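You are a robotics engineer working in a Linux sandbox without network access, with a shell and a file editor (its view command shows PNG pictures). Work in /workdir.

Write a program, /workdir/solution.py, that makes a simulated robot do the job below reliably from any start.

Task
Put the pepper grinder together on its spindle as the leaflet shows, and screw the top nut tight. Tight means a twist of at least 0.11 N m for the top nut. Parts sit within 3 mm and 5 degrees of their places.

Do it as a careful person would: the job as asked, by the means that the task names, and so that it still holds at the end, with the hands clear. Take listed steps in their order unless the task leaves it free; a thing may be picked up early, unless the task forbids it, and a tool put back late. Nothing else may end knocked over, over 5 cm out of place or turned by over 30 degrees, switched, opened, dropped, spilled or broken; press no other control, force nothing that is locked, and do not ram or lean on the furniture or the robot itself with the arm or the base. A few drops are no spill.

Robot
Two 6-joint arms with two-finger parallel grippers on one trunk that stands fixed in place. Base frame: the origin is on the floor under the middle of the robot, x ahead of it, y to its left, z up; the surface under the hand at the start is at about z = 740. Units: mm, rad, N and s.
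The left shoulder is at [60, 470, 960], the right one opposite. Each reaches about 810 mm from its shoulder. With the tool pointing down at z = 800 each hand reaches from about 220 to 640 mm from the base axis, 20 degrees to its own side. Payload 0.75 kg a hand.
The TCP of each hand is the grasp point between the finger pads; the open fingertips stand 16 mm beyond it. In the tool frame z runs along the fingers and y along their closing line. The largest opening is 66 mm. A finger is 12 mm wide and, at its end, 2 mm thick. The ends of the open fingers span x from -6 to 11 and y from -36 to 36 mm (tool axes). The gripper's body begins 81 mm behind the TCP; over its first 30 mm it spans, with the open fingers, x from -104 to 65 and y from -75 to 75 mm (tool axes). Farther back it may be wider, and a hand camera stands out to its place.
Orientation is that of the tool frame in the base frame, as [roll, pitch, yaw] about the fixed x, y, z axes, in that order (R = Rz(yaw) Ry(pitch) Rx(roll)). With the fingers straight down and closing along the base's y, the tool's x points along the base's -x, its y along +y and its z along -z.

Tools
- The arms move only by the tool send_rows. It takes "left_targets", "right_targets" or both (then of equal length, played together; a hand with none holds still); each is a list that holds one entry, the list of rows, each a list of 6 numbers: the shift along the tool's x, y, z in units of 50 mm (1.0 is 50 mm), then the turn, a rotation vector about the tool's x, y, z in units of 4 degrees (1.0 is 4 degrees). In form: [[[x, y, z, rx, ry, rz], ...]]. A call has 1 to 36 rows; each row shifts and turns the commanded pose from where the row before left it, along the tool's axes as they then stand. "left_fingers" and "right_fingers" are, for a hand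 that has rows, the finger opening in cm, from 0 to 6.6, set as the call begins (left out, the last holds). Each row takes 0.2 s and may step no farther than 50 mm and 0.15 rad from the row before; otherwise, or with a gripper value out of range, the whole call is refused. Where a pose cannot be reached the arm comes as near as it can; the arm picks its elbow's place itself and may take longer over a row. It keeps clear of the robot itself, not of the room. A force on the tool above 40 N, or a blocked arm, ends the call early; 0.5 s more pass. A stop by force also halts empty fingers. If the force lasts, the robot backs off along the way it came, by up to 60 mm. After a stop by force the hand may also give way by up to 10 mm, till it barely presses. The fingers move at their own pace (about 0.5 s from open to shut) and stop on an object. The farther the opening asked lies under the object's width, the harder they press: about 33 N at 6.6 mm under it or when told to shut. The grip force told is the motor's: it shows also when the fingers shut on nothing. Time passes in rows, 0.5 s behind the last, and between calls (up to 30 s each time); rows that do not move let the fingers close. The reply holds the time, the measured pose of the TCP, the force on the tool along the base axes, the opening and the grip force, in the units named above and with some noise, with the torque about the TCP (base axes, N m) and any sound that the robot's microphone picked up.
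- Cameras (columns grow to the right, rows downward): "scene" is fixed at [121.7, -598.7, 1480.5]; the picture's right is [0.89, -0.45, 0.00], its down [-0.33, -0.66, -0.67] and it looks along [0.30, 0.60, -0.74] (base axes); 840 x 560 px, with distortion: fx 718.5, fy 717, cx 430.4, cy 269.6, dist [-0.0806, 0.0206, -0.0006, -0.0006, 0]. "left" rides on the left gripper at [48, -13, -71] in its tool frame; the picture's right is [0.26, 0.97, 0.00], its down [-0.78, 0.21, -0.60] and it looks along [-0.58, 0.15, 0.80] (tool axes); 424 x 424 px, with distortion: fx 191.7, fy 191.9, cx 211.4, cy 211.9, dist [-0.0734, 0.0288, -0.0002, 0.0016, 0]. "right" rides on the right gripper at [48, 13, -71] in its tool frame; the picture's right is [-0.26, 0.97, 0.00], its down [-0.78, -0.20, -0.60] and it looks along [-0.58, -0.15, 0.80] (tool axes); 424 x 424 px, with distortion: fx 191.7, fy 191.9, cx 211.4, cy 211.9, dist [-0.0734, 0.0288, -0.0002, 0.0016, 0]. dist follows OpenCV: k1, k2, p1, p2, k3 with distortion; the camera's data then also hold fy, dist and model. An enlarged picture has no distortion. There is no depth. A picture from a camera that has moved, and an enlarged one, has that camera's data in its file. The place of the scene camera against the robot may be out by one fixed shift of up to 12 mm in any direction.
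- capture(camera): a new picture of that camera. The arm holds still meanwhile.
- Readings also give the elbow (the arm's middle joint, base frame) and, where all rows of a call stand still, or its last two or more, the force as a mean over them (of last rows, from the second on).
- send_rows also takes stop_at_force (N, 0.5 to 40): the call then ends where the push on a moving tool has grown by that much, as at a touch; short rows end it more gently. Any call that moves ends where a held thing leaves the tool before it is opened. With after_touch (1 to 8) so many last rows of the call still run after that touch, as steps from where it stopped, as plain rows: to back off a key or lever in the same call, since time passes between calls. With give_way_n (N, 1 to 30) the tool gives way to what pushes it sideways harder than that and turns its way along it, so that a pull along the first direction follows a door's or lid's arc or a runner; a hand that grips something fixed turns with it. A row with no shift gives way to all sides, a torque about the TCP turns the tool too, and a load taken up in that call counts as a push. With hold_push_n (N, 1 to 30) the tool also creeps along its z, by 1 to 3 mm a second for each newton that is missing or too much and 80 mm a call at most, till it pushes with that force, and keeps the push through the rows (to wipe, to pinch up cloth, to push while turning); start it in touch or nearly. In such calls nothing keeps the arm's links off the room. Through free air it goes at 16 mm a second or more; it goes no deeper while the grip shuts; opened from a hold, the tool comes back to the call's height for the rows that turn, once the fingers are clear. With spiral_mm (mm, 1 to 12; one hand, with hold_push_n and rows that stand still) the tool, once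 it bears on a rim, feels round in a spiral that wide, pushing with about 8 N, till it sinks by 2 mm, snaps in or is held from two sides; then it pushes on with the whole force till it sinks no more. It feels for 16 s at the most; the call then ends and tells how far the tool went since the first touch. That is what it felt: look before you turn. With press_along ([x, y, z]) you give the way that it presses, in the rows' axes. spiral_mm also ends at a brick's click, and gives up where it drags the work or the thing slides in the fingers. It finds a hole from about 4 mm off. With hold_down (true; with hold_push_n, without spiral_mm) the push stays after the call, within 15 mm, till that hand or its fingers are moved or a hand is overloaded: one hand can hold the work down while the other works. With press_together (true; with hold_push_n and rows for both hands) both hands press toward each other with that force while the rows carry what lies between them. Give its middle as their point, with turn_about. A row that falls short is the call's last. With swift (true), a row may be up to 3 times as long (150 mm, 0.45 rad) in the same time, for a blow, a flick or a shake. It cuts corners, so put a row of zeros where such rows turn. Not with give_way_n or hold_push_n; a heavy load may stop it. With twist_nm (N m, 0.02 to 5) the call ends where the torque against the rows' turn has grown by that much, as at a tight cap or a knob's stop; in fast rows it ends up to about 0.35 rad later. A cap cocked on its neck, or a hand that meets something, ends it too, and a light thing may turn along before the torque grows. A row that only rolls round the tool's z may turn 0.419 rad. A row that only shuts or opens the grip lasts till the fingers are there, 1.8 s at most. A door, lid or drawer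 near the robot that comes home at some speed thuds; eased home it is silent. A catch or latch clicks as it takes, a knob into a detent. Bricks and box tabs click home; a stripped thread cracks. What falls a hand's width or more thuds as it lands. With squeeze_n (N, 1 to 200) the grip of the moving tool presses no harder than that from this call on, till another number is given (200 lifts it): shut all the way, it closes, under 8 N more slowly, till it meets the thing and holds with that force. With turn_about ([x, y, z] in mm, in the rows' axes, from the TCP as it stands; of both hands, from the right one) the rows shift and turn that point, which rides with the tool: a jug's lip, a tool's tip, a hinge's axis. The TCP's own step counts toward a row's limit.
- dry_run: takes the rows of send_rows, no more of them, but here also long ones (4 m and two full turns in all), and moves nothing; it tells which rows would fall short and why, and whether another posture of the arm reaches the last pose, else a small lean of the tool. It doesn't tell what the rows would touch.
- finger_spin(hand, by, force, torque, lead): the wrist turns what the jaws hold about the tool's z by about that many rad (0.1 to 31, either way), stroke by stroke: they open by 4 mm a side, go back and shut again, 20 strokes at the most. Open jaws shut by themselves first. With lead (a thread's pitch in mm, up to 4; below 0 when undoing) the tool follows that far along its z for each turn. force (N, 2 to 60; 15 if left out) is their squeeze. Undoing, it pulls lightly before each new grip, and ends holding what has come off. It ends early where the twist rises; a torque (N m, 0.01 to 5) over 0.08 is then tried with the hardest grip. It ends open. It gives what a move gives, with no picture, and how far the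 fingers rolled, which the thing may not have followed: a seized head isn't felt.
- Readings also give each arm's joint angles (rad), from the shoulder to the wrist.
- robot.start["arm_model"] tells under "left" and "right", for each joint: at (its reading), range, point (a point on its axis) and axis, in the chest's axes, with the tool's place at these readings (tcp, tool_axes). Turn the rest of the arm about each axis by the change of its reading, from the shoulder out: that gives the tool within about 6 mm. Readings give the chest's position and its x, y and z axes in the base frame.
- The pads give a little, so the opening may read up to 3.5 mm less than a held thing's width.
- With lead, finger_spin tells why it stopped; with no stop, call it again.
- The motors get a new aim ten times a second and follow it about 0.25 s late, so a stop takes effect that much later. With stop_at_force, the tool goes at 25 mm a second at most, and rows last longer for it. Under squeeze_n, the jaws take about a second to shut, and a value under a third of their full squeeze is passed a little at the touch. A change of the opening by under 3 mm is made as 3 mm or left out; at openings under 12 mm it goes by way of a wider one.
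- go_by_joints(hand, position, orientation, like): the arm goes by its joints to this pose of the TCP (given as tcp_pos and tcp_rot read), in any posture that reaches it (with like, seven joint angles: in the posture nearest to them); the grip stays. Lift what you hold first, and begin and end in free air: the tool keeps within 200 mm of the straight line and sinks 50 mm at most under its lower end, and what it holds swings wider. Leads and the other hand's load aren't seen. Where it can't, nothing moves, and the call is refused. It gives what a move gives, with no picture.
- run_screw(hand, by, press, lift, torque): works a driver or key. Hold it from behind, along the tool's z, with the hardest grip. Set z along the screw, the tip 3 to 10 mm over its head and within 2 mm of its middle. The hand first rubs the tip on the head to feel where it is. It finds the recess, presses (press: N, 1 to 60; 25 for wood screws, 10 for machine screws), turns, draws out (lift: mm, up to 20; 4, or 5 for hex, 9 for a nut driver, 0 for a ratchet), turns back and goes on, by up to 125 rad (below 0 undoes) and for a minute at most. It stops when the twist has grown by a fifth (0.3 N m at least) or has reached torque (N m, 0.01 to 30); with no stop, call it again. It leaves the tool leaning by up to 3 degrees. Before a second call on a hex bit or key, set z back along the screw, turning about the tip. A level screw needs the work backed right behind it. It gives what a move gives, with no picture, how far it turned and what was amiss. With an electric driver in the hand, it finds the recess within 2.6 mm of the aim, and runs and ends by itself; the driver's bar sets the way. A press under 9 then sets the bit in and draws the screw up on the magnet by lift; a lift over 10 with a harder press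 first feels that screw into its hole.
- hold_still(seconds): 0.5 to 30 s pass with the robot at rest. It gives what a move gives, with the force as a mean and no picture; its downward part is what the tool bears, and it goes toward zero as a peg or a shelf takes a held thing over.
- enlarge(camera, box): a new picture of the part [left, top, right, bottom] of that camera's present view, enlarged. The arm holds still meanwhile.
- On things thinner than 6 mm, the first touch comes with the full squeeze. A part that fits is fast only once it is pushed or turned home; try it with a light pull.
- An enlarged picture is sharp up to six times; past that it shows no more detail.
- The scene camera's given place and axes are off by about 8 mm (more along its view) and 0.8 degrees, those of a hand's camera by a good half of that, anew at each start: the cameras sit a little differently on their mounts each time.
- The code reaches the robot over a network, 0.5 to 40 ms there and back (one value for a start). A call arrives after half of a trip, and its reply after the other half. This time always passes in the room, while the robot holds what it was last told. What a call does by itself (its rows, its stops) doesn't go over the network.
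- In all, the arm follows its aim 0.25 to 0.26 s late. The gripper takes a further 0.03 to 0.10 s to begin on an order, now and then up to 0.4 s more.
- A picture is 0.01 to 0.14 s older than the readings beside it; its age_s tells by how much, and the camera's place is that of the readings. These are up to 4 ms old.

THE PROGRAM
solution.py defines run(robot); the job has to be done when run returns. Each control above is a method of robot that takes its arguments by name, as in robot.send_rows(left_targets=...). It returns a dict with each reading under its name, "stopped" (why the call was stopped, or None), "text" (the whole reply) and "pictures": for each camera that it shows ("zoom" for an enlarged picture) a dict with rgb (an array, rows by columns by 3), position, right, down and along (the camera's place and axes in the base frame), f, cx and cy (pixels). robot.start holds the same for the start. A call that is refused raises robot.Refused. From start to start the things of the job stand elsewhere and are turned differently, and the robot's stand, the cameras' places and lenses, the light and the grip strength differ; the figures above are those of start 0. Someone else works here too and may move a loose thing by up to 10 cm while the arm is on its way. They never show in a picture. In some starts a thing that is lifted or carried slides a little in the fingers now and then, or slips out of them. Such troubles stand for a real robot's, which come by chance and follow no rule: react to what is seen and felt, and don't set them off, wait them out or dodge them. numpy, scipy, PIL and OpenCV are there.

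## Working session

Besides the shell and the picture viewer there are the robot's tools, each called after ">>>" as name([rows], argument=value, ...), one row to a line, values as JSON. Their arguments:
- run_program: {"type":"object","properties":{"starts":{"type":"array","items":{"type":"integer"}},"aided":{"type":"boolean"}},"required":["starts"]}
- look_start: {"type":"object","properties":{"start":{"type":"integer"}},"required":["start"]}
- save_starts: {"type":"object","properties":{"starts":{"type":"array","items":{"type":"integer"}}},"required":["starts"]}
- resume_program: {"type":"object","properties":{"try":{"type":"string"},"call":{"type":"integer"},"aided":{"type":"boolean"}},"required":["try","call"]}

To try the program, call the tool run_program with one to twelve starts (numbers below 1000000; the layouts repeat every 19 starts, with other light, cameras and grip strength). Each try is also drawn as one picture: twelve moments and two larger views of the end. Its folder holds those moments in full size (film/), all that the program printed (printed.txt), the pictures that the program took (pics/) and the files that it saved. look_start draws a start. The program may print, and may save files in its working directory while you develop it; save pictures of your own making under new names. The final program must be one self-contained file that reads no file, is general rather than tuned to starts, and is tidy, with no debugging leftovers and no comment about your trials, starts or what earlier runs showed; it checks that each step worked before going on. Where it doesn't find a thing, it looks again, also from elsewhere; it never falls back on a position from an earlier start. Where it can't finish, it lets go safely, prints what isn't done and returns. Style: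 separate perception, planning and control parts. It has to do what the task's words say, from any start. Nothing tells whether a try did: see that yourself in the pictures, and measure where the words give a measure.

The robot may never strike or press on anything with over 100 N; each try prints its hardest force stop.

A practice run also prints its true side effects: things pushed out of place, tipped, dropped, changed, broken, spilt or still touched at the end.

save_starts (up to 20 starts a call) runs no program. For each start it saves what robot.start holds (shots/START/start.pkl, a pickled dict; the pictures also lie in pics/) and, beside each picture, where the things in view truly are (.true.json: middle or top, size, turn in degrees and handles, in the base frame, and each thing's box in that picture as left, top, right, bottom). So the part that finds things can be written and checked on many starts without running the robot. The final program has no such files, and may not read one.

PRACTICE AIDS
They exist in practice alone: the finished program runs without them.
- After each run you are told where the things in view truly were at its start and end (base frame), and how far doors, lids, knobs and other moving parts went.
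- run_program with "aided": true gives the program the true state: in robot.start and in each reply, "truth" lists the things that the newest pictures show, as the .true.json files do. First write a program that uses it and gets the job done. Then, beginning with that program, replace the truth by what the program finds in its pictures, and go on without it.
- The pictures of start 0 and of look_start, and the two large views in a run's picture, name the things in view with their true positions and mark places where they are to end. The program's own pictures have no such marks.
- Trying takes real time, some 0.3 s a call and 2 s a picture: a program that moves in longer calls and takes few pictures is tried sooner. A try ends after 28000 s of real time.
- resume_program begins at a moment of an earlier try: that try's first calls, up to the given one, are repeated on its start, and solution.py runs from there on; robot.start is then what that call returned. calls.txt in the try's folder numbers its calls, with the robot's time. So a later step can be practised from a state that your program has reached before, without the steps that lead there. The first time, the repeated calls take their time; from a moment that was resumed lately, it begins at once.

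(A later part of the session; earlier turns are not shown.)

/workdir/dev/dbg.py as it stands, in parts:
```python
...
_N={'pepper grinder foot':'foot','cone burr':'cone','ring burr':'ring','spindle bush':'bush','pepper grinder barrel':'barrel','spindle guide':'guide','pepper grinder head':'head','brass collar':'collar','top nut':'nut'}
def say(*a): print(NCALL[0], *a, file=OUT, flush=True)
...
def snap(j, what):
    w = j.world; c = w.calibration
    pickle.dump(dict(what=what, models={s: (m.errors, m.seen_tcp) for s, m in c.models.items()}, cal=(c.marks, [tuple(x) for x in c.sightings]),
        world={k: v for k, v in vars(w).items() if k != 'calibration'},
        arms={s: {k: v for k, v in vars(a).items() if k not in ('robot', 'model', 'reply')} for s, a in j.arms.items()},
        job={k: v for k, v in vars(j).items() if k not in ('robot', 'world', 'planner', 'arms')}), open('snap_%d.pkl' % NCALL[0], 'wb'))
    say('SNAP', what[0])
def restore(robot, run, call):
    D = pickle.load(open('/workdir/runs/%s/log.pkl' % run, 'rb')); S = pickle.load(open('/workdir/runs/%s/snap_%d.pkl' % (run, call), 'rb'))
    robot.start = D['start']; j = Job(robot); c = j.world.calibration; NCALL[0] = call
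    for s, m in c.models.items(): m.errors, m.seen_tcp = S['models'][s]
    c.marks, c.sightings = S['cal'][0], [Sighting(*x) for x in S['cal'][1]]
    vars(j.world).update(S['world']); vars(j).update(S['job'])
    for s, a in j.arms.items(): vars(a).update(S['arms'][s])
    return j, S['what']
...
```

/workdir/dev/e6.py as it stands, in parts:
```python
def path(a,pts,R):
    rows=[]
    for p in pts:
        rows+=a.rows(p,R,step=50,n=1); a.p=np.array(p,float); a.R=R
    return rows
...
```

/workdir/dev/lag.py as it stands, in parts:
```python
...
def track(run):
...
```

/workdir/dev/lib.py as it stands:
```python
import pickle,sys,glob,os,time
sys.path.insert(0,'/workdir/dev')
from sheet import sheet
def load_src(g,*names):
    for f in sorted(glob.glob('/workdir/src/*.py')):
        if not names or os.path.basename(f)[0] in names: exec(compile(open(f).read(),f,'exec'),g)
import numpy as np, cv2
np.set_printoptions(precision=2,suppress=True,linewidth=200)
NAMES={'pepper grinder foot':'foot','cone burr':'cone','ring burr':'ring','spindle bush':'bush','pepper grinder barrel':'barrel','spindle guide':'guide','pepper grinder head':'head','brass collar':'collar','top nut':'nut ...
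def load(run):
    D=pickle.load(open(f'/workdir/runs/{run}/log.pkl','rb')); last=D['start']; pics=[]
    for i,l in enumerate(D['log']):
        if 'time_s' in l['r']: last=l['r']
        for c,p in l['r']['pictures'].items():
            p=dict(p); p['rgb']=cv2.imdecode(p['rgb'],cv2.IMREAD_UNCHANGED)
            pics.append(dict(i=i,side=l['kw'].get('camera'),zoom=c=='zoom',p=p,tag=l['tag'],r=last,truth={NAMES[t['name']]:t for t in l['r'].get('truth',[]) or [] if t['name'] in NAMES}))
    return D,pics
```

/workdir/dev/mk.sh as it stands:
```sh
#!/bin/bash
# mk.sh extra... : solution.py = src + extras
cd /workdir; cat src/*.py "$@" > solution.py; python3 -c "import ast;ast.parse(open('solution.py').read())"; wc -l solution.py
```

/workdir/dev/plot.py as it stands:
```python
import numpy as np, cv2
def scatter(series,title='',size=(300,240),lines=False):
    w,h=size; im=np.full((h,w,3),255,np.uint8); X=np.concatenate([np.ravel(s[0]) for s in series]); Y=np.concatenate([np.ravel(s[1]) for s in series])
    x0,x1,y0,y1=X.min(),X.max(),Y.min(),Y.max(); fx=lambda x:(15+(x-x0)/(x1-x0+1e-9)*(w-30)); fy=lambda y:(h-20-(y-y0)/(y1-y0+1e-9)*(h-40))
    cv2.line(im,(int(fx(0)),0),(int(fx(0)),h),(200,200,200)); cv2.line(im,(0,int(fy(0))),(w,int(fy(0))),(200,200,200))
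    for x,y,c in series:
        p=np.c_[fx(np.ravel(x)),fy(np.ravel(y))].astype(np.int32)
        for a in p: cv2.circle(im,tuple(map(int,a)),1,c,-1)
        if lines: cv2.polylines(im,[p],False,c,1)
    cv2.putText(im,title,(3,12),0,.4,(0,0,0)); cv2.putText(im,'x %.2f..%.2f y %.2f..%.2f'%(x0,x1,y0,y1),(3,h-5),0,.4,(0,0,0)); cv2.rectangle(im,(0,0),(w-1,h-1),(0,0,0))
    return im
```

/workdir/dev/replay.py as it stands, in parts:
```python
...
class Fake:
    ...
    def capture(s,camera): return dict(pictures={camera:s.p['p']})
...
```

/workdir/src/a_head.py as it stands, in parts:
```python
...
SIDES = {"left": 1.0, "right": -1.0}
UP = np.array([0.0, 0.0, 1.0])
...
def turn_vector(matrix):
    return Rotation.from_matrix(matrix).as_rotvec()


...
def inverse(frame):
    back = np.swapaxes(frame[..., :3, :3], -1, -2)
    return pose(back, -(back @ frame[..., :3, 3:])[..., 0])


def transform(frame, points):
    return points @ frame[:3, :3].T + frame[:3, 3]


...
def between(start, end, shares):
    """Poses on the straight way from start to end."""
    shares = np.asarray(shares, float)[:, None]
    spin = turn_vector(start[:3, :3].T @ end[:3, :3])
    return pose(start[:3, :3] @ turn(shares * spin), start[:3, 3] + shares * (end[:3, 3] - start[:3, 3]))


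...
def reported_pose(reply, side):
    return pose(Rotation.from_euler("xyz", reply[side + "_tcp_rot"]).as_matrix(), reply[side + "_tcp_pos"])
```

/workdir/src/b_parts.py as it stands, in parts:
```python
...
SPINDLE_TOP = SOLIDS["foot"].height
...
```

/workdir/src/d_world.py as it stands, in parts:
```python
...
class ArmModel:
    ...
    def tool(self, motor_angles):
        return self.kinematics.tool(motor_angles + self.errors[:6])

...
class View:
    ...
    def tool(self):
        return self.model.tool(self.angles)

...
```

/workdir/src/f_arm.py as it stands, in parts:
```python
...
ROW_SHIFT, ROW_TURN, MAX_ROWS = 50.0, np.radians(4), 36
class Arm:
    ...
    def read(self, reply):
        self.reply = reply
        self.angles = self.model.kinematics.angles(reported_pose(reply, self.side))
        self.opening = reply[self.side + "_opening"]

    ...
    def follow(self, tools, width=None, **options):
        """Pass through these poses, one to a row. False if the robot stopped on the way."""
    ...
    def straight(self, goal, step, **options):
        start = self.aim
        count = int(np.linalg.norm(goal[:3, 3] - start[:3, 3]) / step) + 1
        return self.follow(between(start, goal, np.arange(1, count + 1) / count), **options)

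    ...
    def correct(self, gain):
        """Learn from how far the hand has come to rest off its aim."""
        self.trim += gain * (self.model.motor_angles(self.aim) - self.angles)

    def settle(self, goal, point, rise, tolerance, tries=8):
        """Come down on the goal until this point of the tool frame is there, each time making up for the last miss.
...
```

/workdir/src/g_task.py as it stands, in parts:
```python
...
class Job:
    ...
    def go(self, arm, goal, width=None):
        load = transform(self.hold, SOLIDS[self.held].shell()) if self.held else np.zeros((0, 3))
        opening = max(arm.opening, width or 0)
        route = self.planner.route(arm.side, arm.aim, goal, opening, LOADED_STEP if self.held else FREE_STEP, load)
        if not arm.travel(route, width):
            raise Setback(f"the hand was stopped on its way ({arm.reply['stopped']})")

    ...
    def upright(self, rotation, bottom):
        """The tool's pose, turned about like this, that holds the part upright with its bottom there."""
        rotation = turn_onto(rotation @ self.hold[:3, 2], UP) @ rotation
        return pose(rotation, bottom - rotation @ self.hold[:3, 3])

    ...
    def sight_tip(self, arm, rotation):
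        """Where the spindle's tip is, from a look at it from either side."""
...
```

View /workdir/view/a.png

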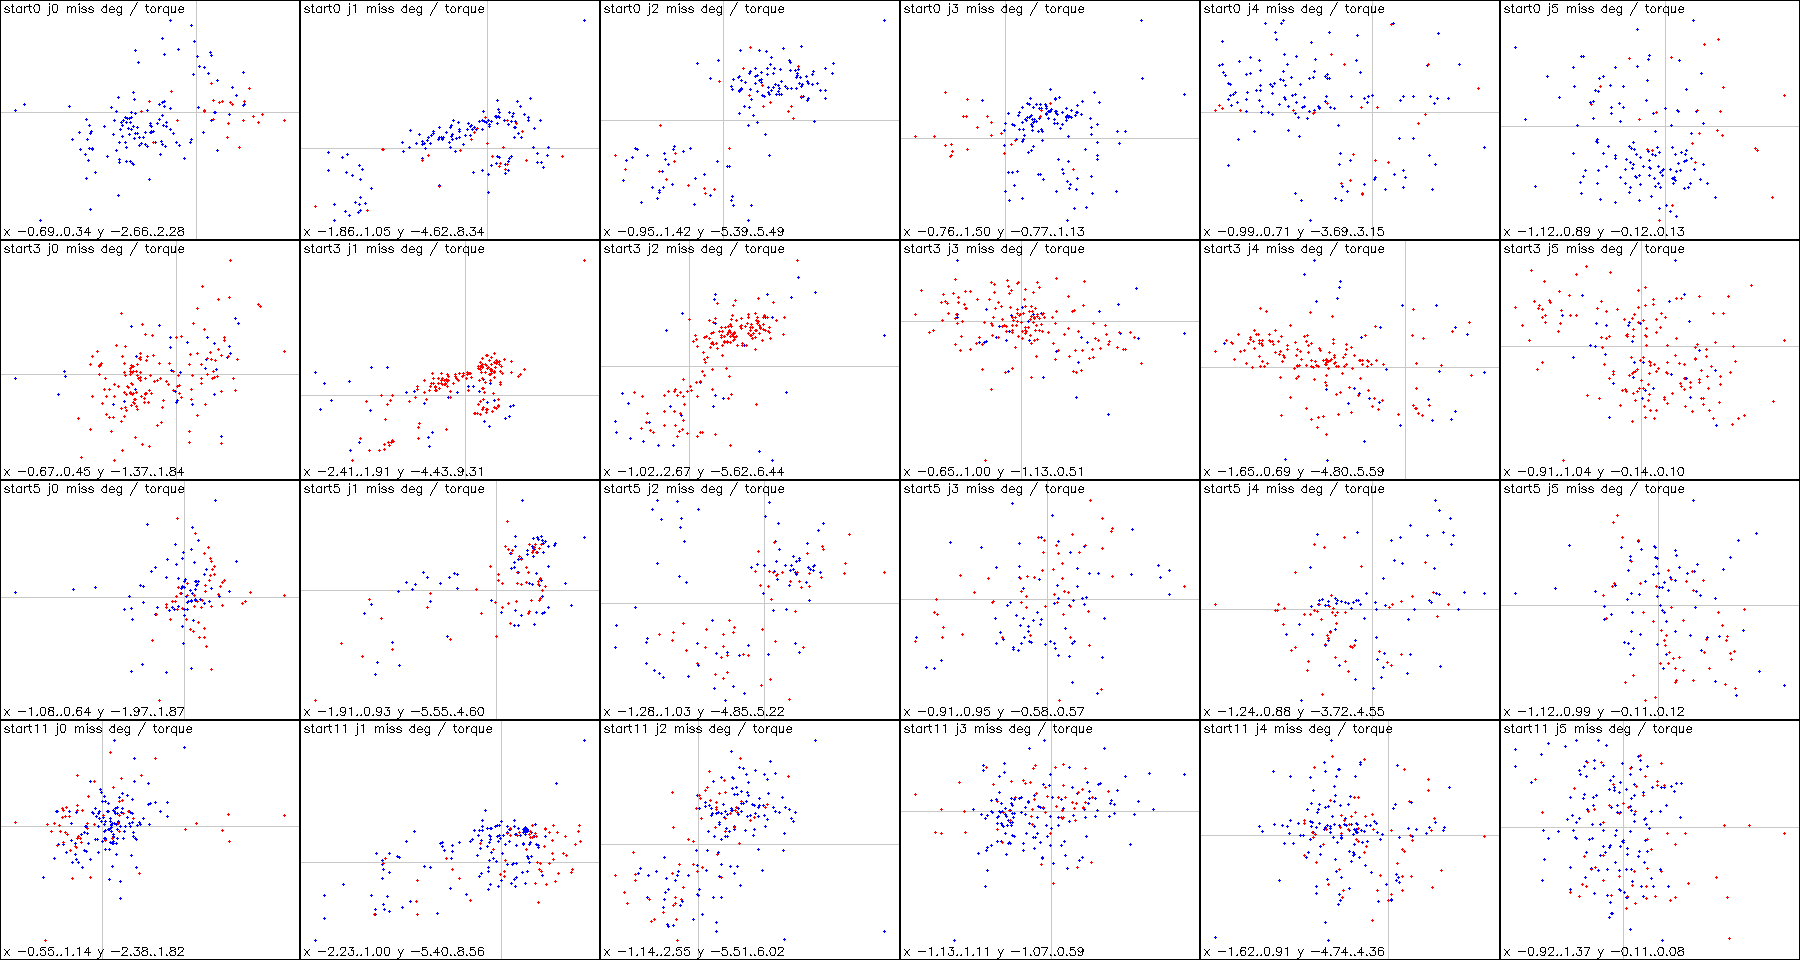

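```bash
cd /workdir && grep SNAP runs/013_start*/out.txt | awk '{printf "%s:%s ", $1, $3} END{print ""}' | sed 's/runs\/013_//g; s/\/out.txt//g'; cat > dev/x1.py <<'E'

def brief(r, side):
    L = [l for l in r['text'].split('\n') if not any(l.startswith(k) for k in ('left', 'right', 'chest', 'time_s'))]
    say('   R t=%.1f' % r['time_s'], r[side + '_tcp_pos'], np.degrees(r[side + '_tcp_rot']).round(1), 'F', r[side + '_contact_force'], 'T', r[side + '_torque'], 'op', r[side + '_opening'], r[side + '_finger_force'], L, {k: v for k, v in r.items() if k not in ('text', 'pictures', 'truth') and not any(k.startswith(p) for p in ('left', 'right', 'chest', 'time_s')) and v})
def experiment(robot):
    j, what = restore(robot, '013_start11', 413)
    arm = j.arms[what[1]]; rot = what[2]; side = arm.side
    tip = j.world.places['foot'][:3, 3] + SPINDLE_TOP * UP
    def rows(n, row=[0] * 6, **k):
        r = robot.send_rows(**{side + '_targets': [[row] * n]}, **k); say('rows', n, row, k); brief(r, side); return r
    j.go(arm, j.upright(rot, tip + [-40, 0, 100]))
    say('cmd', arm.command[:3, 3]); rows(2)
    rows(1, hold_push_n=1); rows(2); rows(3, hold_push_n=1); rows(2); rows(3, hold_push_n=3); rows(2)
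    rows(2, [0, 0, -0.5, 0, 0, 0]); rows(2, [0, 0, -0.5, 0, 0, 0]);rows(2, [0, 0, 0.1, 0, 0, 0])
    c = arm.command
    r = robot.go_by_joints(hand=side, position=c[:3, 3].tolist(), orientation=Rotation.from_matrix(c[:3, :3]).as_euler('xyz').tolist()); say('gbj'); brief(r, side)
    rows(2); rows(2, [0, 0, -0.2, 0, 0, 0]); rows(2, [0, 0, 0.2, 0, 0, 0])
    r = robot.dry_run(**{side + '_targets': [[[0, 0, 0.1, 0, 0, 0]]]}); say(r['text'], [k for k in r])
    r = robot.dry_run(**{side + '_targets': [[[20, 0, 0, 0, 0, 0]]]}); say(r['text'])
E
grep -c . runs/013_start11/calls.txt; grep "SNAP screw" runs/013_start11/out.txt
```

```text
start0:139:foot start0:158:cone start0:267:ring start11:130:foot start11:153:cone start11:183:ring start11:219:bush start11:260:barrel start11:291:guide start11:329:head start11:365:collar start11:395:nut start11:404:screw start3:134:cone start3:174:ring start3:207:bush start3:279:barrel start3:308:guide start5:124:foot start5:144:cone start5:178:ring start5:213:bush start5:250:barrel start5:279:guide 
413
404 SNAP screw
```

```bash
cd /workdir && sed -i "s/'013_start11', 413/'013_start11', 404/" dev/x1.py && dev/mk.sh dev/dbg.py dev/x1.py
```

```text
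1479 solution.py
```

>>> resume_program(try="013_start11", call=404, aided=true)

```text
start 11: the program ran to its end; ended at 390 s after 17 calls; force stops 0; side effects: pm nut is still touched; picture: runs/014_start11/film.png
truly, at the start (base frame, mm): pepper grinder foot middle [429.0, 18.0, 823.0], turned 94.0 degrees; cone burr middle [354.0, 116.0, 749.0], turned -3.0 degrees; ring burr middle [331.0, -205.0, 748.0], turned -64.0 degrees; spindle bush middle [438.0, 168.0, 752.0], turned 38.0 degrees; pepper grinder barrel middle [416.0, 239.0, 787.0], turned 176.0 degrees; spindle guide middle [453.0, -69.0, 747.0], turned -119.0 degrees; pepper grinder head middle [524.0, 306.0, 756.0], turned 79.0 degrees; brass collar middle [489.0, 154.0, 744.0], turned -25.0 degrees; top nut middle [461.0, 93.0, 750.0], turned -100.0 degrees; leaflet middle [674.0, -15.0, 873.0], turned -90.0 degrees; leaflet middle [666.0, 410.0, 873.0], turned 90.0 degrees
truly, at the end (base frame, mm): pepper grinder foot middle [338.0, 5.0, 823.0], turned 84.0 degrees; cone burr middle [338.0, 5.0, 768.0], turned -52.0 degrees; spindle bush middle [339.0, 6.0, 789.0], turned -41.0 degrees; pepper grinder barrel middle [339.0, 5.0, 801.0], turned -179.0 degrees; spindle guide middle [339.0, 5.0, 849.0], turned -81.0 degrees; pepper grinder head middle [338.0, 4.0, 873.0], turned 3.0 degrees; brass collar middle [338.0, 5.0, 893.0], turned -16.0 degrees; top nut middle [298.0, 3.0, 993.0], turned -120.0 degrees; leaflet middle [674.0, -15.0, 873.0], turned -90.0 degrees
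```

```bash
cd /workdir && cut -c1-420 runs/014_start11/out.txt
```

```text
405       l go rows 14 [ 301.74   -1.25 1026.72] miss [ 1.26 -0.04 -1.2 ] [ 0.4 -0.1 -0.2] F [-10.  22.  -8.] op 19.4
405 cmd [ 302.78    4.96 1028.72]
406 rows 2 [0, 0, 0, 0, 0, 0] {}
406    R t=377.6 [304.0, 4.8, 1027.7] [176.5  -1.6 120.1] F [-9.6, 19.9, -8.6] T [-0.25, -0.06, -0.06] op 19.4 27.2 [] {}
407 rows 1 [0, 0, 0, 0, 0, 0] {'hold_push_n': 1}
407    R t=378.3 [304.0, 4.8, 1027.7] [176.5  -1.6 120.1] F [-9.1, 18.9, -7.8] T [-0.28, -0.08, -0.03] op 19.4 26.8 [] {}
408 rows 2 [0, 0, 0, 0, 0, 0] {}
408    R t=379.3 [304.0, 4.7, 1027.8] [176.5  -1.6 120.1] F [-8.8, 18.2, -7.3] T [-0.27, -0.08, -0.07] op 19.4 26.7 [] {}
409 rows 3 [0, 0, 0, 0, 0, 0] {'hold_push_n': 1}
409    R t=380.4 [304.4, 4.2, 1026.8] [176.5  -1.5 120.1] F [4.6, -7.7, 5.8] T [0.28, 0.21, -0.02] op 19.4 26.9 [] {}
410 rows 2 [0, 0, 0, 0, 0, 0] {}
410    R t=381.3 [304.4, 4.2, 1026.6] [176.5  -1.5 120.1] F [4.3, -6.9, 5.6] T [0.23, 0.22, -0.04] op 19.4 27.3 [] {}
411 rows 3 [0, 0, 0, 0, 0, 0] {'hold_push_n': 3}
411    R t=382.5 [304.5, 3.8, 1016.5] [176.5  -1.9 120. ] F [6.4, -13.0, 5.9] T [0.24, 0.15, 0.01] op 19.4 27.0 [] {}
412 rows 2 [0, 0, 0, 0, 0, 0] {}
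412    R t=383.4 [304.5, 3.8, 1016.4] [176.5  -1.9 120. ] F [6.3, -13.4, 5.4] T [0.26, 0.19, 0.0] op 19.4 27.1 [] {}
413 rows 2 [0, 0, -0.5, 0, 0, 0] {}
413    R t=384.4 [304.5, 4.0, 1052.3] [176.5  -1.1 120.3] F [-2.1, 5.8, -0.6] T [-0.25, -0.04, -0.02] op 19.4 27.4 [] {}
414 rows 2 [0, 0, -0.5, 0, 0, 0] {}
414    R t=385.1 [304.0, 4.8, 1052.0] [176.5  -1.5 120.3] F [-2.2, 3.1, 0.2] T [-0.31, -0.1, 0.03] op 19.4 26.8 [] {}
415 rows 2 [0, 0, 0.1, 0, 0, 0] {}
415    R t=386.0 [304.1, 3.5, 1031.6] [176.5  -2.4 120.2] F [12.3, -23.9, 7.6] T [0.26, 0.04, 0.02] op 19.4 26.5 [] {}
416 gbj
416    R t=386.9 [303.0, 3.7, 1008.9] [176.6  -3.5 120. ] F [13.1, -27.3, 6.1] T [0.28, 0.05, 0.0] op 19.4 27.2 [] {}
417 rows 2 [0, 0, 0, 0, 0, 0] {}
417    R t=387.8 [303.0, 3.8, 1009.1] [176.6  -3.5 120. ] F [13.2, -25.7, 6.9] T [0.26, 0.08, 0.02] op 19.4 26.9 [] {}
418 rows 2 [0, 0, -0.2, 0, 0, 0] {}
418    R t=389.0 [302.8, 3.5, 1040.3] [176.8  -2.5 120.3] F [-7.8, 14.4, -7.1] T [-0.24, -0.09, 0.03] op 19.4 27.2 [] {}
419 rows 2 [0, 0, 0.2, 0, 0, 0] {}
419    R t=389.9 [303.2, 3.3, 1005.2] [176.6  -4.3 120.2] F [9.5, -21.1, 3.8] T [0.26, 0.09, 0.04] op 19.4 27.0 [] {}
420 every row is in reach ['stopped', 'text', 'every row is in reach', 'truth', 'pictures']
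421 left hand would fall short: row 1 (row 1: joint 1 at its end (1 is at the shoulder); short by 453.0 mm and 0.0 rad; no clear posture reaches the last pose from here; it does with the tool turned by [-0.14, 0.227, 0.0] rad about the base axes)
```

```bash
cd /workdir && sed -n '/^370 /,/^407 /p' runs/012_start3/out.txt | grep -E "rows|ENTER" | cut -c1-130; cat > /tmp/a.py <<'E'
import sys; sys.path.insert(0,'/workdir/dev')
from lag import *
for run in ['013_start0','013_start3','013_start5','013_start11','012_start3']:
    T=track(run)
    for s in SIDES:
        for tag in ('settle','enter','lower'):
            F=[x['F'][2] for x in T if x['side']==s and x['tag']==tag and (x['K'].tool(x['qc'][-1])-x['K'].tool(x['qc'][-2]))[2,3]<0]
            if F: print(run,s,tag,len(F),np.percentile(F,[0,10,50,90,100]))
E
OMP_NUM_THREADS=1 python3 /tmp/a.py
```

```text
371       r enter rows 6 [441.26 -77.96 935.07] miss [-2.35  2.35 -4.27] [-0.4  0.5  0.3] F [6. 7. 2.] op 50.8
372       r settle rows 5 [444.05 -81.35 928.99] miss [ 0.45 -1.04 -2.35] [-0.1  0.1 -0.1] F [ 7. 10.  1.] op 50.8
373       r settle rows 5 [444.11 -80.9  933.73] miss [ 0.51 -0.59  2.39] [ 0.1  0.  -0. ] F [7. 7. 2.] op 50.8
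374       r settle rows 5 [443.94 -80.73 932.83] miss [ 0.34 -0.42  1.5 ] [ 0.2 -0.  -0.1] F [6. 6. 2.] op 50.8
375       r settle rows 5 [444.04 -80.53 933.24] miss [ 0.44 -0.23  1.9 ] [ 0.3 -0.1 -0.1] F [5. 6. 2.] op 50.8
376       r settle rows 5 [444.8  -80.65 934.29] miss [ 1.2  -0.34  2.95] [ 0.1 -0.3  0. ] F [3. 3. 2.] op 50.8
377       r settle rows 5 [444.33 -80.96 933.2 ] miss [ 0.73 -0.65  1.86] [ 0.2 -0.2 -0.2] F [4. 4. 4.] op 50.8
378       r settle rows 5 [443.03 -80.43 932.72] miss [-0.57 -0.12  1.38] [ 0.2 -0.1 -0. ] F [3. 3. 3.] op 50.8
379       r enter rows 2 [443.2  -80.29 931.12] miss [-0.41  0.02  3.79] [ 0.3 -0.3 -0.1] F [2. 1. 4.] op 50.8
380       r enter rows 2 [443.05 -80.03 929.03] miss [-0.56  0.28  4.19] [ 0.4 -0.3  0. ] F [ 0. -0.  3.] op 50.8
381       r enter rows 2 [442.99 -79.68 927.01] miss [-0.61  0.63  4.67] [ 0.4 -0.4 -0. ] F [0. 1. 4.] op 50.8
382       r enter rows 4 [441.35 -81.28 938.64] miss [ -2.25  -0.97 -15.7 ] [-1.1  1.1  0.2] F [ 2.  3. -6.] op 50.8
382   ENTER head False
383       r go rows 4 [437.95 -53.4  950.2 ] miss [-1.07 -1.88 -1.26] [0.  0.2 0.1] F [ -9. -12.  -2.] op 50.8
388       r go rows 5 [468.57 -87.84 942.65] miss [-2.59  1.98 -8.66] [-0.6  0.5  0.2] F [ 8.  9. -2.] op 50.8
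393       r enter rows 6 [442.26 -79.86 933.98] miss [-1.48  0.51 -5.75] [-0.6  0.6  0.1] F [8. 9. 2.] op 50.8
394       r settle rows 5 [442.63 -79.83 933.92] miss [-1.11  0.55  2.19] [ 0.1 -0.2  0.1] F [5. 7. 2.] op 50.8
395       r settle rows 5 [443.99 -80.65 934.  ] miss [ 0.25 -0.27  2.27] [ 0.4 -0.2  0.1] F [5. 5. 2.] op 50.8
396       r settle rows 5 [444.94 -80.15 936.86] miss [1.2  0.23 5.13] [ 0.4 -0.4 -0.1] F [2. 2. 4.] op 50.8
397       r settle rows 5 [444.14 -81.53 934.15] miss [ 0.39 -1.15  2.42] [ 0.2 -0.1 -0.3] F [1. 2. 5.] op 50.8
398       r settle rows 5 [444.31 -81.42 934.02] miss [ 0.57 -1.05  2.29] [ 0.1 -0.1 -0.2] F [1. 1. 4.] op 50.8
399       r settle rows 5 [444.17 -79.83 932.47] miss [0.43 0.55 0.74] [0.2 0.  0. ] F [0. 1. 5.] op 50.8
400       r enter rows 2 [443.86 -79.57 928.6 ] miss [0.11 0.8  0.87] [0.3 0.1 0.1] F [1. 0. 5.] op 50.8
401       r enter rows 2 [443.7  -79.71 926.  ] miss [-0.04  0.67  0.77] [0.2 0.1 0.1] F [2. 1. 3.] op 50.8
401   ENTER head True
402       r lower rows 4 [443.72 -79.95 903.07] miss [-0.02  0.43  1.34] [0.2 0.  0. ] F [1. 1. 4.] op 50.8
403       r lower rows 4 [443.88 -79.78 881.4 ] miss [0.14 0.59 0.67] [-0. -0.  0.] F [1. 1. 4.] op 50.8
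404       r let_go rows 2 [443.35 -79.9  879.03] miss [-0.46  0.18 -2.03] [0.1 0.1 0. ] F [2. 3. 4.] op 65.9
405       r let_go rows 5 [441.95 -80.53 931.25] miss [ -1.86  -0.45 -21.1 ] [-1.3  1.4  0.1] F [ 2.  1. -7.] op 65.9
013_start0 left settle 38 [0.2  1.34 2.6  4.81 5.9 ]
013_start0 left enter 40 [0.2  0.89 3.6  5.14 6.4 ]
013_start0 left lower 1 [15.4 15.4 15.4 15.4 15.4]
013_start0 right settle 2 [1.2  1.42 2.3  3.18 3.4 ]
013_start3 left settle 6 [-3.   -1.7   2.65  4.85  5.2 ]
013_start3 left enter 3 [-1.6  -1.3  -0.1   2.22  2.8 ]
013_start3 left lower 1 [1.4 1.4 1.4 1.4 1.4]
013_start3 right settle 54 [0.6  1.46 2.9  4.47 5.5 ]
013_start3 right enter 35 [0.4  1.22 3.3  4.66 6.1 ]
013_start3 right lower 8 [ 3.6   3.6   3.7   8.69 18.  ]
013_start5 left settle 11 [2.3 2.8 3.8 4.9 5.5]
013_start5 left enter 10 [2.7  2.7  4.   5.04 5.4 ]
013_start5 left lower 12 [3.2  3.5  4.05 4.9  5.1 ]
013_start5 right settle 6 [2.   2.   4.05 4.45 4.7 ]
013_start5 right enter 3 [3.   3.12 3.6  4.48 4.7 ]
013_start5 right lower 6 [3.6  3.95 4.4  4.75 4.9 ]
013_start11 left settle 38 [-0.7   1.97  4.05  4.83  5.  ]
013_start11 left enter 17 [1.7  1.82 3.   4.86 5.2 ]
013_start11 left lower 9 [ 4.2   4.28  4.9  11.56 16.2 ]
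013_start11 right settle 14 [1.3  2.08 3.9  5.07 5.2 ]
013_start11 right enter 7 [2.1  2.4  4.   4.94 5.3 ]
013_start11 right lower 7 [3.5  3.56 4.   4.8  5.1 ]
012_start3 left settle 17 [0.4  1.72 3.3  4.94 5.2 ]
012_start3 left enter 6 [0.3  0.95 4.15 4.65 4.8 ]
012_start3 left lower 7 [2.   2.6  3.6  4.08 4.2 ]
012_start3 right settle 62 [0.4  1.6  3.75 4.8  6.  ]
012_start3 right enter 21 [0.  1.4 3.8 4.8 5.1]
012_start3 right lower 20 [ 2.6   3.3   4.15  4.68 12.2 ]
```

```bash
cd /workdir && python3 - <<'E'
s=open('/workdir/dev/x1.py').read()
open('/workdir/dev/xb.py','w').write(s[:s.index('def experiment')])
E
cat > dev/x2.py <<'E'
def experiment(robot):
    j, what = restore(robot, '013_start11', 404)
    arm = j.arms[what[1]]; rot = what[2]; side = arm.side
    def rows(n, row=[0] * 6, **k):
        r = robot.send_rows(**{side + '_targets': [[row] * n]}, **k); say('rows', n, row, k); brief(r, side); arm.read(r); return r
    j.go(arm, j.upright(rot, np.array([380, 200, 790.])))
    C = arm.command.copy(); say('cmd', C[:3, 3])
    def cycle(label):
        for _ in range(2):
            r = robot.send_rows(**{side + '_targets': [[[0, 0, -.2, 0, 0, 0]] * 3 + [[0] * 6] * 2 + [[0, 0, .06, 0, 0, 0]] * 10]})
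            say(label, r[side + '_tcp_pos'], np.degrees(r[side + '_tcp_rot']).round(1))
    def back():
        R = reported_pose(arm.reply, side); cs = between(R, C, np.linspace(0, 1, 5)); st = inverse(cs[:-1]) @ cs[1:]
        robot.send_rows(**{side + '_targets': [np.c_[st[:, :3, 3] / 50, turn_vector(st[:, :3, :3]) / ROW_TURN].tolist()]})
    def gbj():
        r = robot.go_by_joints(hand=side, position=C[:3, 3].tolist(), orientation=Rotation.from_matrix(C[:3, :3]).as_euler('xyz').tolist()); brief(r, side)
    cycle('A'); gbj(); cycle('A gbj')
    rows(3, [0, 0, .2, 0, 0, 0]); rows(12, [0, 0, .08, 0, 0, 0], stop_at_force=6); back(); cycle('after stop'); gbj(); cycle('gbj')
    rows(3, [0, 0, .2, 0, 0, 0]); rows(15, hold_push_n=3); rows(10, hold_push_n=3); rows(2); back(); cycle('after push'); gbj(); cycle('gbj')
    rows(3, [0, 0, .2, 0, 0, 0]); rows(8, [0, 0, .16, 0, 0, 0]); back(); cycle('after hard stop'); gbj(); cycle('gbj')
E
dev/mk.sh dev/dbg.py dev/xb.py dev/x2.py
```

```text
1484 solution.py
```

>>> resume_program(try="013_start11", call=404, aided=true)

```text
start 11: the program ran to its end; ended at 453 s after 32 calls; force stops 1, the hardest at 59 N; side effects: pm nut is still touched; picture: runs/015_start11/film.png
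truly, at the start (base frame, mm): pepper grinder foot middle [429.0, 18.0, 823.0], turned 94.0 degrees; cone burr middle [354.0, 116.0, 749.0], turned -3.0 degrees; ring burr middle [331.0, -205.0, 748.0], turned -64.0 degrees; spindle bush middle [438.0, 168.0, 752.0], turned 38.0 degrees; pepper grinder barrel middle [416.0, 239.0, 787.0], turned 176.0 degrees; spindle guide middle [453.0, -69.0, 747.0], turned -119.0 degrees; pepper grinder head middle [524.0, 306.0, 756.0], turned 79.0 degrees; brass collar middle [489.0, 154.0, 744.0], turned -25.0 degrees; top nut middle [461.0, 93.0, 750.0], turned -100.0 degrees; leaflet middle [674.0, -15.0, 873.0], turned -90.0 degrees; leaflet middle [666.0, 410.0, 873.0], turned 90.0 degrees
truly, at the end (base frame, mm): pepper grinder foot middle [338.0, 5.0, 823.0], turned 84.0 degrees; pepper grinder barrel middle [339.0, 5.0, 801.0], turned -179.0 degrees; spindle guide middle [339.0, 5.0, 849.0], turned -81.0 degrees; pepper grinder head middle [338.0, 4.0, 873.0], turned 3.0 degrees; brass collar middle [338.0, 5.0, 893.0], turned -16.0 degrees; top nut middle [375.0, 206.0, 803.0], turned -127.0 degrees; leaflet middle [674.0, -15.0, 873.0], turned -90.0 degrees; leaflet middle [666.0, 410.0, 873.0], turned 90.0 degrees
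```

```bash
cd /workdir && cut -c1-420 runs/015_start11/out.txt
```

```text
405       l go rows 8 [382.27 196.89 803.72] miss [ 1.3  -1.81 -7.19] [ 0.4  0.6 -0.2] F [ 8. -8. -7.] op 19.4
405 cmd [380.2  204.81 811.54]
406 A [382.2, 203.0, 816.6] [178.   -1.7 117.5]
407 A [382.7, 201.6, 816.1] [178.   -1.7 117.4]
408    R t=383.2 [380.1, 204.4, 809.3] [178.2  -2.4 117.4] F [0.6, -0.4, 3.4] T [-0.24, -0.19, 0.01] op 19.4 26.8 [] {}
409 A gbj [378.8, 205.4, 810.9] [178.3  -2.7 117.5]
410 A gbj [377.9, 205.7, 809.8] [178.3  -2.6 117.4]
411 rows 3 [0, 0, 0.2, 0, 0, 0] {}
411    R t=391.4 [379.0, 206.4, 780.0] [178.3  -2.7 117.3] F [1.4, -1.5, 3.7] T [0.15, 0.26, 0.04] op 19.4 26.8 [] {}
412    STOPPED send_rows stopped in row 7 (left hand): the force on the tool changed by as much as was asked; the commanded pose now lies on the row's line, as far along as the tool got
412 rows 12 [0, 0, 0.08, 0, 0, 0] {'stop_at_force': 6}
412    R t=393.4 [380.1, 206.3, 761.3] [178.2  -2.4 117.5] F [0.5, -0.7, -0.2] T [-0.12, -0.27, -0.06] op 19.4 26.6 ["stopped in row 7 (left hand): the force on the tool changed by as much as was asked; the commanded pose now lies on the row's line, as far along as the tool got"] {'stopped': "stopped in row 7 (left hand): the force on the tool changed by as much as was asked; the commanded pose now lies on the row's 
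414 after stop [381.6, 202.4, 817.7] [178.1  -2.  117.3]
415 after stop [381.8, 202.3, 817.3] [178.1  -1.9 117.2]
416    R t=402.6 [378.8, 205.0, 809.9] [178.3  -2.3 117.5] F [1.6, -1.8, 4.1] T [0.13, 0.23, 0.03] op 19.4 26.8 [] {}
417 gbj [379.2, 204.6, 809.9] [178.4  -2.5 117.6]
418 gbj [378.8, 205.0, 809.2] [178.4  -2.5 117.6]
419 rows 3 [0, 0, 0.2, 0, 0, 0] {}
419    R t=410.8 [378.7, 204.9, 780.0] [178.4  -2.5 117.4] F [2.7, -1.7, 3.8] T [0.12, 0.22, 0.07] op 19.4 26.8 [] {}
420 rows 15 [0, 0, 0, 0, 0, 0] {'hold_push_n': 3}
420    R t=414.4 [379.4, 204.7, 761.1] [178.3  -2.3 117.5] F [0.4, -0.9, 12.8] T [0.2, 0.26, 0.12] op 19.4 26.5 [] {}
421 rows 10 [0, 0, 0, 0, 0, 0] {'hold_push_n': 3}
421    R t=416.9 [379.3, 204.8, 761.1] [178.3  -2.3 117.5] F [3.3, -3.5, 6.0] T [0.04, -0.01, -0.02] op 19.4 27.2 [] {}
422 rows 2 [0, 0, 0, 0, 0, 0] {}
422    R t=417.9 [379.3, 204.8, 761.1] [178.3  -2.3 117.5] F [2.8, -2.6, 5.7] T [0.14, 0.17, 0.01] op 19.4 27.5 [] {}
424 after push [380.1, 206.1, 812.2] [178.1  -2.4 117.6]
425 after push [380.4, 205.9, 812.3] [178.1  -2.4 117.7]
426    R t=427.0 [379.9, 206.4, 809.9] [178.1  -2.4 117.8] F [2.3, -1.2, 3.4] T [0.14, 0.27, 0.04] op 19.4 27.2 [] {}
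427 gbj [378.8, 205.5, 810.8] [178.3  -2.6 117.6]
428 gbj [379.0, 205.0, 810.7] [178.4  -2.5 117.6]
429 rows 3 [0, 0, 0.2, 0, 0, 0] {}
429    R t=435.2 [378.1, 205.5, 780.1] [178.4  -2.5 117.5] F [1.6, -2.4, 4.4] T [0.16, 0.25, 0.06] op 19.4 27.0 [] {}
430    STOPPED send_rows stopped in row 7 (left hand): the force on the tool passed its limit at 59 N (the readings are from after the stop); the commanded pose is now the measured one
430 rows 8 [0, 0, 0.16, 0, 0, 0] {}
430    R t=437.1 [380.0, 204.7, 755.9] [178.2  -1.8 117.4] F [-1.4, 0.3, 1.1] T [-0.05, -0.07, -0.09] op 18.6 27.1 ['stops so far: 1, the hardest at 59 N', 'stopped in row 7 (left hand): the force on the tool passed its limit at 59 N (the readings are from after the stop); the commanded pose is now the measured one'] {'stopped': 'stopped in row 7 (left hand): the force on the tool passed its limit at 59 N (the readin
432 after hard stop [382.0, 202.8, 815.7] [178.   -1.8 117.8]
433 after hard stop [382.5, 202.3, 816.4] [178.   -1.7 117.8]
434    R t=446.3 [378.8, 205.9, 808.5] [178.3  -2.7 117.8] F [-3.1, 2.5, 1.8] T [-0.27, -0.18, 0.04] op 18.6 27.2 ['stops so far: 1, the hardest at 59 N'] {'stops so far': '1, the hardest at 59 N'}
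435 gbj [378.5, 206.2, 810.0] [178.4  -2.6 117.8]
436 gbj [378.1, 205.5, 809.1] [178.4  -2.6 117.6]
```

```bash
cd /workdir && cat >> dev/xb.py <<'E'
def state(robot, side):
    r = robot.capture(camera=side)
    say('   TRUE', {_N[t['name']]: {k: v for k, v in t.items() if k not in ('name', 'box', 'size', 'boxes')} for t in r['truth'] if _N.get(t['name']) in ('nut', 'foot', 'barrel', 'collar')})
E
cat > dev/x3.py <<'E'
def experiment(robot):
    j, what = restore(robot, '013_start11', 404)
    arm = j.arms[what[1]]; rot = what[2]; side = arm.side
    tip = j.sight_tip(arm, rot); bottom = j.hold[:3, 3]
    arm.follow([j.upright(rot, tip + height * UP) for height in (25, 25, 25, 18, 12, 10)])
    arm.correct(1.0)
    arm.settle(j.upright(rot, tip + 2 * UP), bottom, 16, 0.5)
    for depth in np.arange(0, 16, 2.0):
        arm.straight(j.upright(rot, tip - depth * UP), 2)
        say('depth', depth, transform(arm.tool, bottom) - tip); state(robot, side)
        if arm.reply[side + '_contact_force'][2] > 8: break
    snap(j, ('contact', side, rot, tip))
    for by in (3, 3, 6, 12):
        r = robot.finger_spin(hand=side, by=by, lead=1.0); say('spin', by); brief(r, side); state(robot, side)
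E
dev/mk.sh dev/dbg.py dev/xb.py dev/x3.py
```

```text
1481 solution.py
```

>>> resume_program(try="013_start11", call=404, aided=true)

```text
start 11: the program ran to its end; ended at 485 s after 34 calls; force stops 0; side effects: none; picture: runs/016_start11/film.png
truly, at the start (base frame, mm): pepper grinder foot middle [429.0, 18.0, 823.0], turned 94.0 degrees; cone burr middle [354.0, 116.0, 749.0], turned -3.0 degrees; ring burr middle [331.0, -205.0, 748.0], turned -64.0 degrees; spindle bush middle [438.0, 168.0, 752.0], turned 38.0 degrees; pepper grinder barrel middle [416.0, 239.0, 787.0], turned 176.0 degrees; spindle guide middle [453.0, -69.0, 747.0], turned -119.0 degrees; pepper grinder head middle [524.0, 306.0, 756.0], turned 79.0 degrees; brass collar middle [489.0, 154.0, 744.0], turned -25.0 degrees; top nut middle [461.0, 93.0, 750.0], turned -100.0 degrees; leaflet middle [674.0, -15.0, 873.0], turned -90.0 degrees; leaflet middle [666.0, 410.0, 873.0], turned 90.0 degrees
truly, at the end (base frame, mm): pepper grinder foot middle [339.0, 5.0, 823.0], turned 81.0 degrees; pepper grinder barrel middle [339.0, 5.0, 801.0], turned 178.0 degrees; spindle guide middle [339.0, 6.0, 849.0], turned -85.0 degrees; pepper grinder head middle [339.0, 5.0, 873.0], turned -1.0 degrees; brass collar middle [339.0, 5.0, 893.0], turned -20.0 degrees; top nut middle [339.0, 5.0, 912.0], turned 53.0 degrees; leaflet middle [674.0, -15.0, 873.0], turned -90.0 degrees
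```

```bash
cd /workdir && cut -c1-620 runs/016_start11/out.txt | tail -42
```

```text
412     locate measure_hold nut 0.82 [327.27 -26.22 938.24] d [ 0.02 -0.01 -0.01] tilt 0.1
412     hold [ 1.4 -0.2 13.2] [0.06 0.27]
413     locate sight_tip head 0.56 [339.23  -0.76 873.64] d [-0.14 -0.57 -0.17] tilt 0.0
413     locate sight_tip tip 0.68 [338.73  -0.21 909.22] d [-0.51  0.56  1.58] tilt 0.1
413   TIP [339.62  -0.22 907.09] ([338.0, 5.0, 823.0], 0)
414       l  rows 6 [341.24  -1.05 926.7 ] miss [  0.8    0.32 -11.58] [ 1.4  0.5 -0.1] F [ 12. -21.   2.] op 19.4
415       l settle rows 5 [340.15  -1.39 927.86] miss [-0.3  -0.02 -2.42] [ 0.1  0.2 -0.2] F [ 13. -23.   2.] op 19.4
416       l settle rows 5 [341.06  -1.39 937.22] miss [ 0.62 -0.02  6.94] [-0.6 -0.4  0.2] F [  9. -16.   3.] op 19.4
417       l settle rows 5 [341.27  -1.89 938.53] miss [ 0.82 -0.52  8.25] [-0.8 -0.5  0.1] F [  6. -10.   4.] op 19.4
418       l settle rows 5 [341.37  -2.39 940.63] miss [ 0.92 -1.02 10.35] [-0.8 -0.5  0. ] F [ 2. -4.  4.] op 19.4
419       l settle rows 5 [340.55  -0.89 932.16] miss [0.11 0.48 1.88] [-0.  -0.   0.2] F [ 1. -1.  4.] op 19.4
420       l settle rows 5 [340.14  -0.09 929.74] miss [-0.3   1.28 -0.54] [ 0.2  0.1 -0.1] F [ 4. -7.  4.] op 19.4
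421       l settle rows 5 [340.96  -1.98 931.89] miss [ 0.51 -0.61  1.61] [-0.3 -0.2 -0.1] F [ 2. -5.  4.] op 19.4
422       l settle rows 5 [340.85  -1.39 930.06] miss [ 0.41 -0.01 -0.22] [-0.  -0.  -0.1] F [ 2. -5.  4.] op 19.4
423       l  rows 1 [340.14  -0.69 926.05] miss [-0.3   0.68 -2.23] [ 0.1  0.  -0.1] F [ 4. -7.  3.] op 19.4
423 depth 0.0 [-0.31  0.74 -2.23]
424    TRUE {'foot': {'centre': [338.0, 5.0, 823.0], 'yaw': 84.0, 'tilt': 0, 'foot_top_z': [740.0, 907.0]}, 'barrel': {'centre': [339.0, 5.0, 801.0], 'yaw': -179.0, 'tilt': 0, 'foot_top_z': [754.0, 849.0]}, 'collar': {'centre': [338.0, 5.0, 893.0], 'yaw': -16.0, 'tilt': 0, 'foot_top_z': [889.0, 897.0]}, 'nut': {'centre': [338.0, 5.0, 915.0], 'yaw': -120.0, 'tilt': 1, 'foot_top_z': [905.0, 925.0]}}
425       l  rows 1 [340.35  -0.79 924.86] miss [-0.1   0.59 -1.42] [-0.  -0.  -0.1] F [ 1. -1.  3.] op 19.4
425 depth 2.0 [-0.08  0.58 -3.42]
426    TRUE {'foot': {'centre': [338.0, 5.0, 823.0], 'yaw': 84.0, 'tilt': 0, 'foot_top_z': [740.0, 907.0]}, 'barrel': {'centre': [339.0, 5.0, 801.0], 'yaw': -179.0, 'tilt': 0, 'foot_top_z': [754.0, 849.0]}, 'collar': {'centre': [338.0, 5.0, 893.0], 'yaw': -16.0, 'tilt': 0, 'foot_top_z': [889.0, 897.0]}, 'nut': {'centre': [338.0, 5.0, 914.0], 'yaw': -120.0, 'tilt': 0, 'foot_top_z': [904.0, 924.0]}}
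427       l  rows 1 [340.45  -0.89 924.66] miss [0.01 0.49 0.38] [-0.  -0.  -0.1] F [ 1. -2.  5.] op 19.4
427 depth 4.0 [ 0.02  0.48 -3.62]
428    TRUE {'foot': {'centre': [338.0, 5.0, 824.0], 'yaw': 84.0, 'tilt': 0, 'foot_top_z': [740.0, 907.0]}, 'barrel': {'centre': [339.0, 5.0, 802.0], 'yaw': -179.0, 'tilt': 0, 'foot_top_z': [754.0, 849.0]}, 'collar': {'centre': [338.0, 5.0, 893.0], 'yaw': -16.0, 'tilt': 0, 'foot_top_z': [889.0, 897.0]}, 'nut': {'centre': [338.0, 4.0, 914.0], 'yaw': -120.0, 'tilt': 1, 'foot_top_z': [904.0, 924.0]}}
429       l  rows 1 [341.26  -1.58 923.78] miss [ 0.82 -0.21  1.5 ] [-0.3 -0.2  0.1] F [  8. -15.  12.] op 19.4
429 depth 6.0 [ 0.89 -0.31 -4.51]
430    TRUE {'foot': {'centre': [339.0, 5.0, 824.0], 'yaw': 84.0, 'tilt': 0, 'foot_top_z': [740.0, 907.0]}, 'barrel': {'centre': [339.0, 5.0, 802.0], 'yaw': -179.0, 'tilt': 0, 'foot_top_z': [754.0, 849.0]}, 'collar': {'centre': [339.0, 4.0, 893.0], 'yaw': -16.0, 'tilt': 0, 'foot_top_z': [889.0, 897.0]}, 'nut': {'centre': [339.0, 4.0, 913.0], 'yaw': -120.0, 'tilt': 0, 'foot_top_z': [903.0, 923.0]}}
430 SNAP contact
431 spin 3
431    R t=417.7 [343.6, 7.0, 925.3] [-177.3   -1.7  -10.3] F [1.3, -2.8, -0.2] T [-0.03, -0.04, 0.01] op 31.6 0.0 ['fingers rolled: 3.002', 'strokes: 4'] {'fingers rolled': 3.002, 'strokes': 4}
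432    TRUE {'foot': {'centre': [340.0, 5.0, 823.0], 'yaw': 83.0, 'tilt': 0, 'foot_top_z': [740.0, 907.0]}, 'barrel': {'centre': [340.0, 5.0, 801.0], 'yaw': 180.0, 'tilt': 0, 'foot_top_z': [754.0, 849.0]}, 'collar': {'centre': [340.0, 5.0, 893.0], 'yaw': -18.0, 'tilt': 0, 'foot_top_z': [889.0, 897.0]}, 'nut': {'centre': [340.0, 5.0, 912.0], 'yaw': 67.0, 'tilt': 0, 'foot_top_z': [902.0, 922.0]}}
433    STOPPED finger_spin the arm has no room for the strokes
433 spin 3
433    R t=448.7 [342.7, 7.1, 926.1] [-176.8    0.1  -40. ] F [-0.3, 1.2, 0.6] T [0.15, 0.06, 0.07] op 20.3 13.1 ['fingers rolled: 0.262', 'strokes: 3', 'stopped: the arm has no room for the strokes'] {'stopped': 'the arm has no room for the strokes', 'fingers rolled': 0.262, 'strokes': 3}
434    TRUE {'foot': {'centre': [339.0, 5.0, 823.0], 'yaw': 81.0, 'tilt': 0, 'foot_top_z': [740.0, 907.0]}, 'barrel': {'centre': [339.0, 5.0, 801.0], 'yaw': 178.0, 'tilt': 0, 'foot_top_z': [754.0, 849.0]}, 'collar': {'centre': [339.0, 5.0, 893.0], 'yaw': -20.0, 'tilt': 0, 'foot_top_z': [889.0, 897.0]}, 'nut': {'centre': [339.0, 5.0, 912.0], 'yaw': 53.0, 'tilt': 0, 'foot_top_z': [902.0, 922.0]}}
435    STOPPED finger_spin the force on the tool changed by as much as was asked; the commanded pose is now the measured one
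435 spin 6
435    R t=480.4 [342.6, 6.4, 967.8] [-177.     0.9  -47.8] F [-9.2, 15.8, -5.3] T [-0.22, -0.13, 0.02] op 66.1 0.1 ['stopped: the force on the tool changed by as much as was asked; the commanded pose is now the measured one', 'fingers rolled: 0.0', 'strokes: 0'] {'stopped': 'the force on the tool changed by as much as was asked; the commanded pose is now the measured one'}
436    TRUE {'foot': {'centre': [339.0, 5.0, 823.0], 'yaw': 81.0, 'tilt': 0, 'foot_top_z': [740.0, 907.0]}, 'barrel': {'centre': [339.0, 5.0, 801.0], 'yaw': 178.0, 'tilt': 0, 'foot_top_z': [754.0, 849.0]}, 'collar': {'centre': [339.0, 5.0, 893.0], 'yaw': -20.0, 'tilt': 0, 'foot_top_z': [889.0, 897.0]}, 'nut': {'centre': [339.0, 5.0, 912.0], 'yaw': 53.0, 'tilt': 0, 'foot_top_z': [902.0, 922.0]}}
437    STOPPED finger_spin the jaws are shut, and hold nothing
437 spin 12
437    R t=484.9 [342.7, 6.5, 967.8] [-177.     0.9  -47.8] F [0.9, -1.5, 1.2] T [0.11, 0.07, 0.01] op 0.0 0.1 ['fingers rolled: 0.0', 'strokes: 0', 'stopped: the jaws are shut, and hold nothing'] {'stopped': 'the jaws are shut, and hold nothing'}
438    TRUE {'foot': {'centre': [339.0, 5.0, 823.0], 'yaw': 81.0, 'tilt': 0, 'foot_top_z': [740.0, 907.0]}, 'barrel': {'centre': [339.0, 5.0, 801.0], 'yaw': 178.0, 'tilt': 0, 'foot_top_z': [754.0, 849.0]}, 'collar': {'centre': [339.0, 5.0, 893.0], 'yaw': -20.0, 'tilt': 0, 'foot_top_z': [889.0, 897.0]}, 'nut': {'centre': [339.0, 5.0, 912.0], 'yaw': 53.0, 'tilt': 0, 'foot_top_z': [902.0, 922.0]}}
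```

```bash
cd /workdir && cat > dev/xb.py <<'E'

def brief(r, side):
    say('   R t=%.1f' % r['time_s'], r[side + '_tcp_pos'], 'q5 %.2f' % r[side + '_joint angles'][-1], 'F', r[side + '_contact_force'], 'T', r[side + '_torque'], 'op', r[side + '_opening'], r[side + '_finger_force'], r['stopped'] or '', {k: v for k, v in r.items() if k not in ('text', 'pictures', 'truth', 'stopped') and not any(k.startswith(p) for p in ('left', 'right', 'chest', 'time_s')) and v} or '')
def state(robot, side):
    r = robot.capture(camera=side)
    say('        TRUE', *[(_N[t['name']], *[int(c) for c in t['centre']], 'yaw', int(t['yaw']), t['tilt']) for t in r['truth'] if _N.get(t['name']) in ('nut', 'foot', 'barrel')])
E
cat > dev/x4.py <<'E'
def experiment(robot):
    j, (_, side, rot, tip) = restore(robot, '016_start11', 430)
    last = [None]
    def rows(rs, label, **k):
        r = robot.send_rows(**{side + '_targets': [rs]}, **k); say(label, k); brief(r, side); last[0] = r; return r
    def roll(to, step, **k):
        a = to - last[0][side + '_joint angles'][-1]; n = int(abs(a) / step) + 1
        return rows([[0, 0, 0, 0, 0, a / n / ROW_TURN]] * n, 'roll %.2f' % a, **k)
    Z = [[0] * 6]
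    rows(Z * 2, 'still'); rows(Z * 4, 'push', hold_push_n=4)
    for stroke in range(9):
        r = roll(2.6, 0.3, hold_push_n=5, twist_nm=0.2); state(robot, side)
        if r['stopped']: break
        rows(Z * 2, 'open', **{side + '_fingers': 3.0})
        roll(-2.6, 0.41)
        rows(Z * 2, 'shut', **{side + '_fingers': 0})
    snap(j, ('seated', side, rot, tip))
E
dev/mk.sh dev/dbg.py dev/xb.py dev/x4.py
```

```text
1483 solution.py
```

>>> resume_program(try="016_start11", call=430, aided=true)

```text
start 11: the program ran to its end; ended at 434 s after 47 calls; force stops 0; side effects: pm collar is still touched; pm nut is still touched; picture: runs/017_start11/film.png
truly, at the start (base frame, mm): pepper grinder foot middle [429.0, 18.0, 823.0], turned 94.0 degrees; cone burr middle [354.0, 116.0, 749.0], turned -3.0 degrees; ring burr middle [331.0, -205.0, 748.0], turned -64.0 degrees; spindle bush middle [438.0, 168.0, 752.0], turned 38.0 degrees; pepper grinder barrel middle [416.0, 239.0, 787.0], turned 176.0 degrees; spindle guide middle [453.0, -69.0, 747.0], turned -119.0 degrees; pepper grinder head middle [524.0, 306.0, 756.0], turned 79.0 degrees; brass collar middle [489.0, 154.0, 744.0], turned -25.0 degrees; top nut middle [461.0, 93.0, 750.0], turned -100.0 degrees; leaflet middle [674.0, -15.0, 873.0], turned -90.0 degrees; leaflet middle [666.0, 410.0, 873.0], turned 90.0 degrees
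truly, at the end (base frame, mm): pepper grinder foot middle [339.0, 4.0, 825.0], turned 81.0 degrees; pepper grinder barrel middle [340.0, 4.0, 803.0], turned 178.0 degrees; spindle guide middle [339.0, 3.0, 851.0], turned -84.0 degrees; pepper grinder head middle [338.0, 3.0, 874.0], turned 0.0 degrees; brass collar middle [337.0, 2.0, 894.0], turned -32.0 degrees; top nut middle [336.0, 1.0, 913.0], turned 60.0 degrees; leaflet middle [674.0, -15.0, 873.0], turned -90.0 degrees
```

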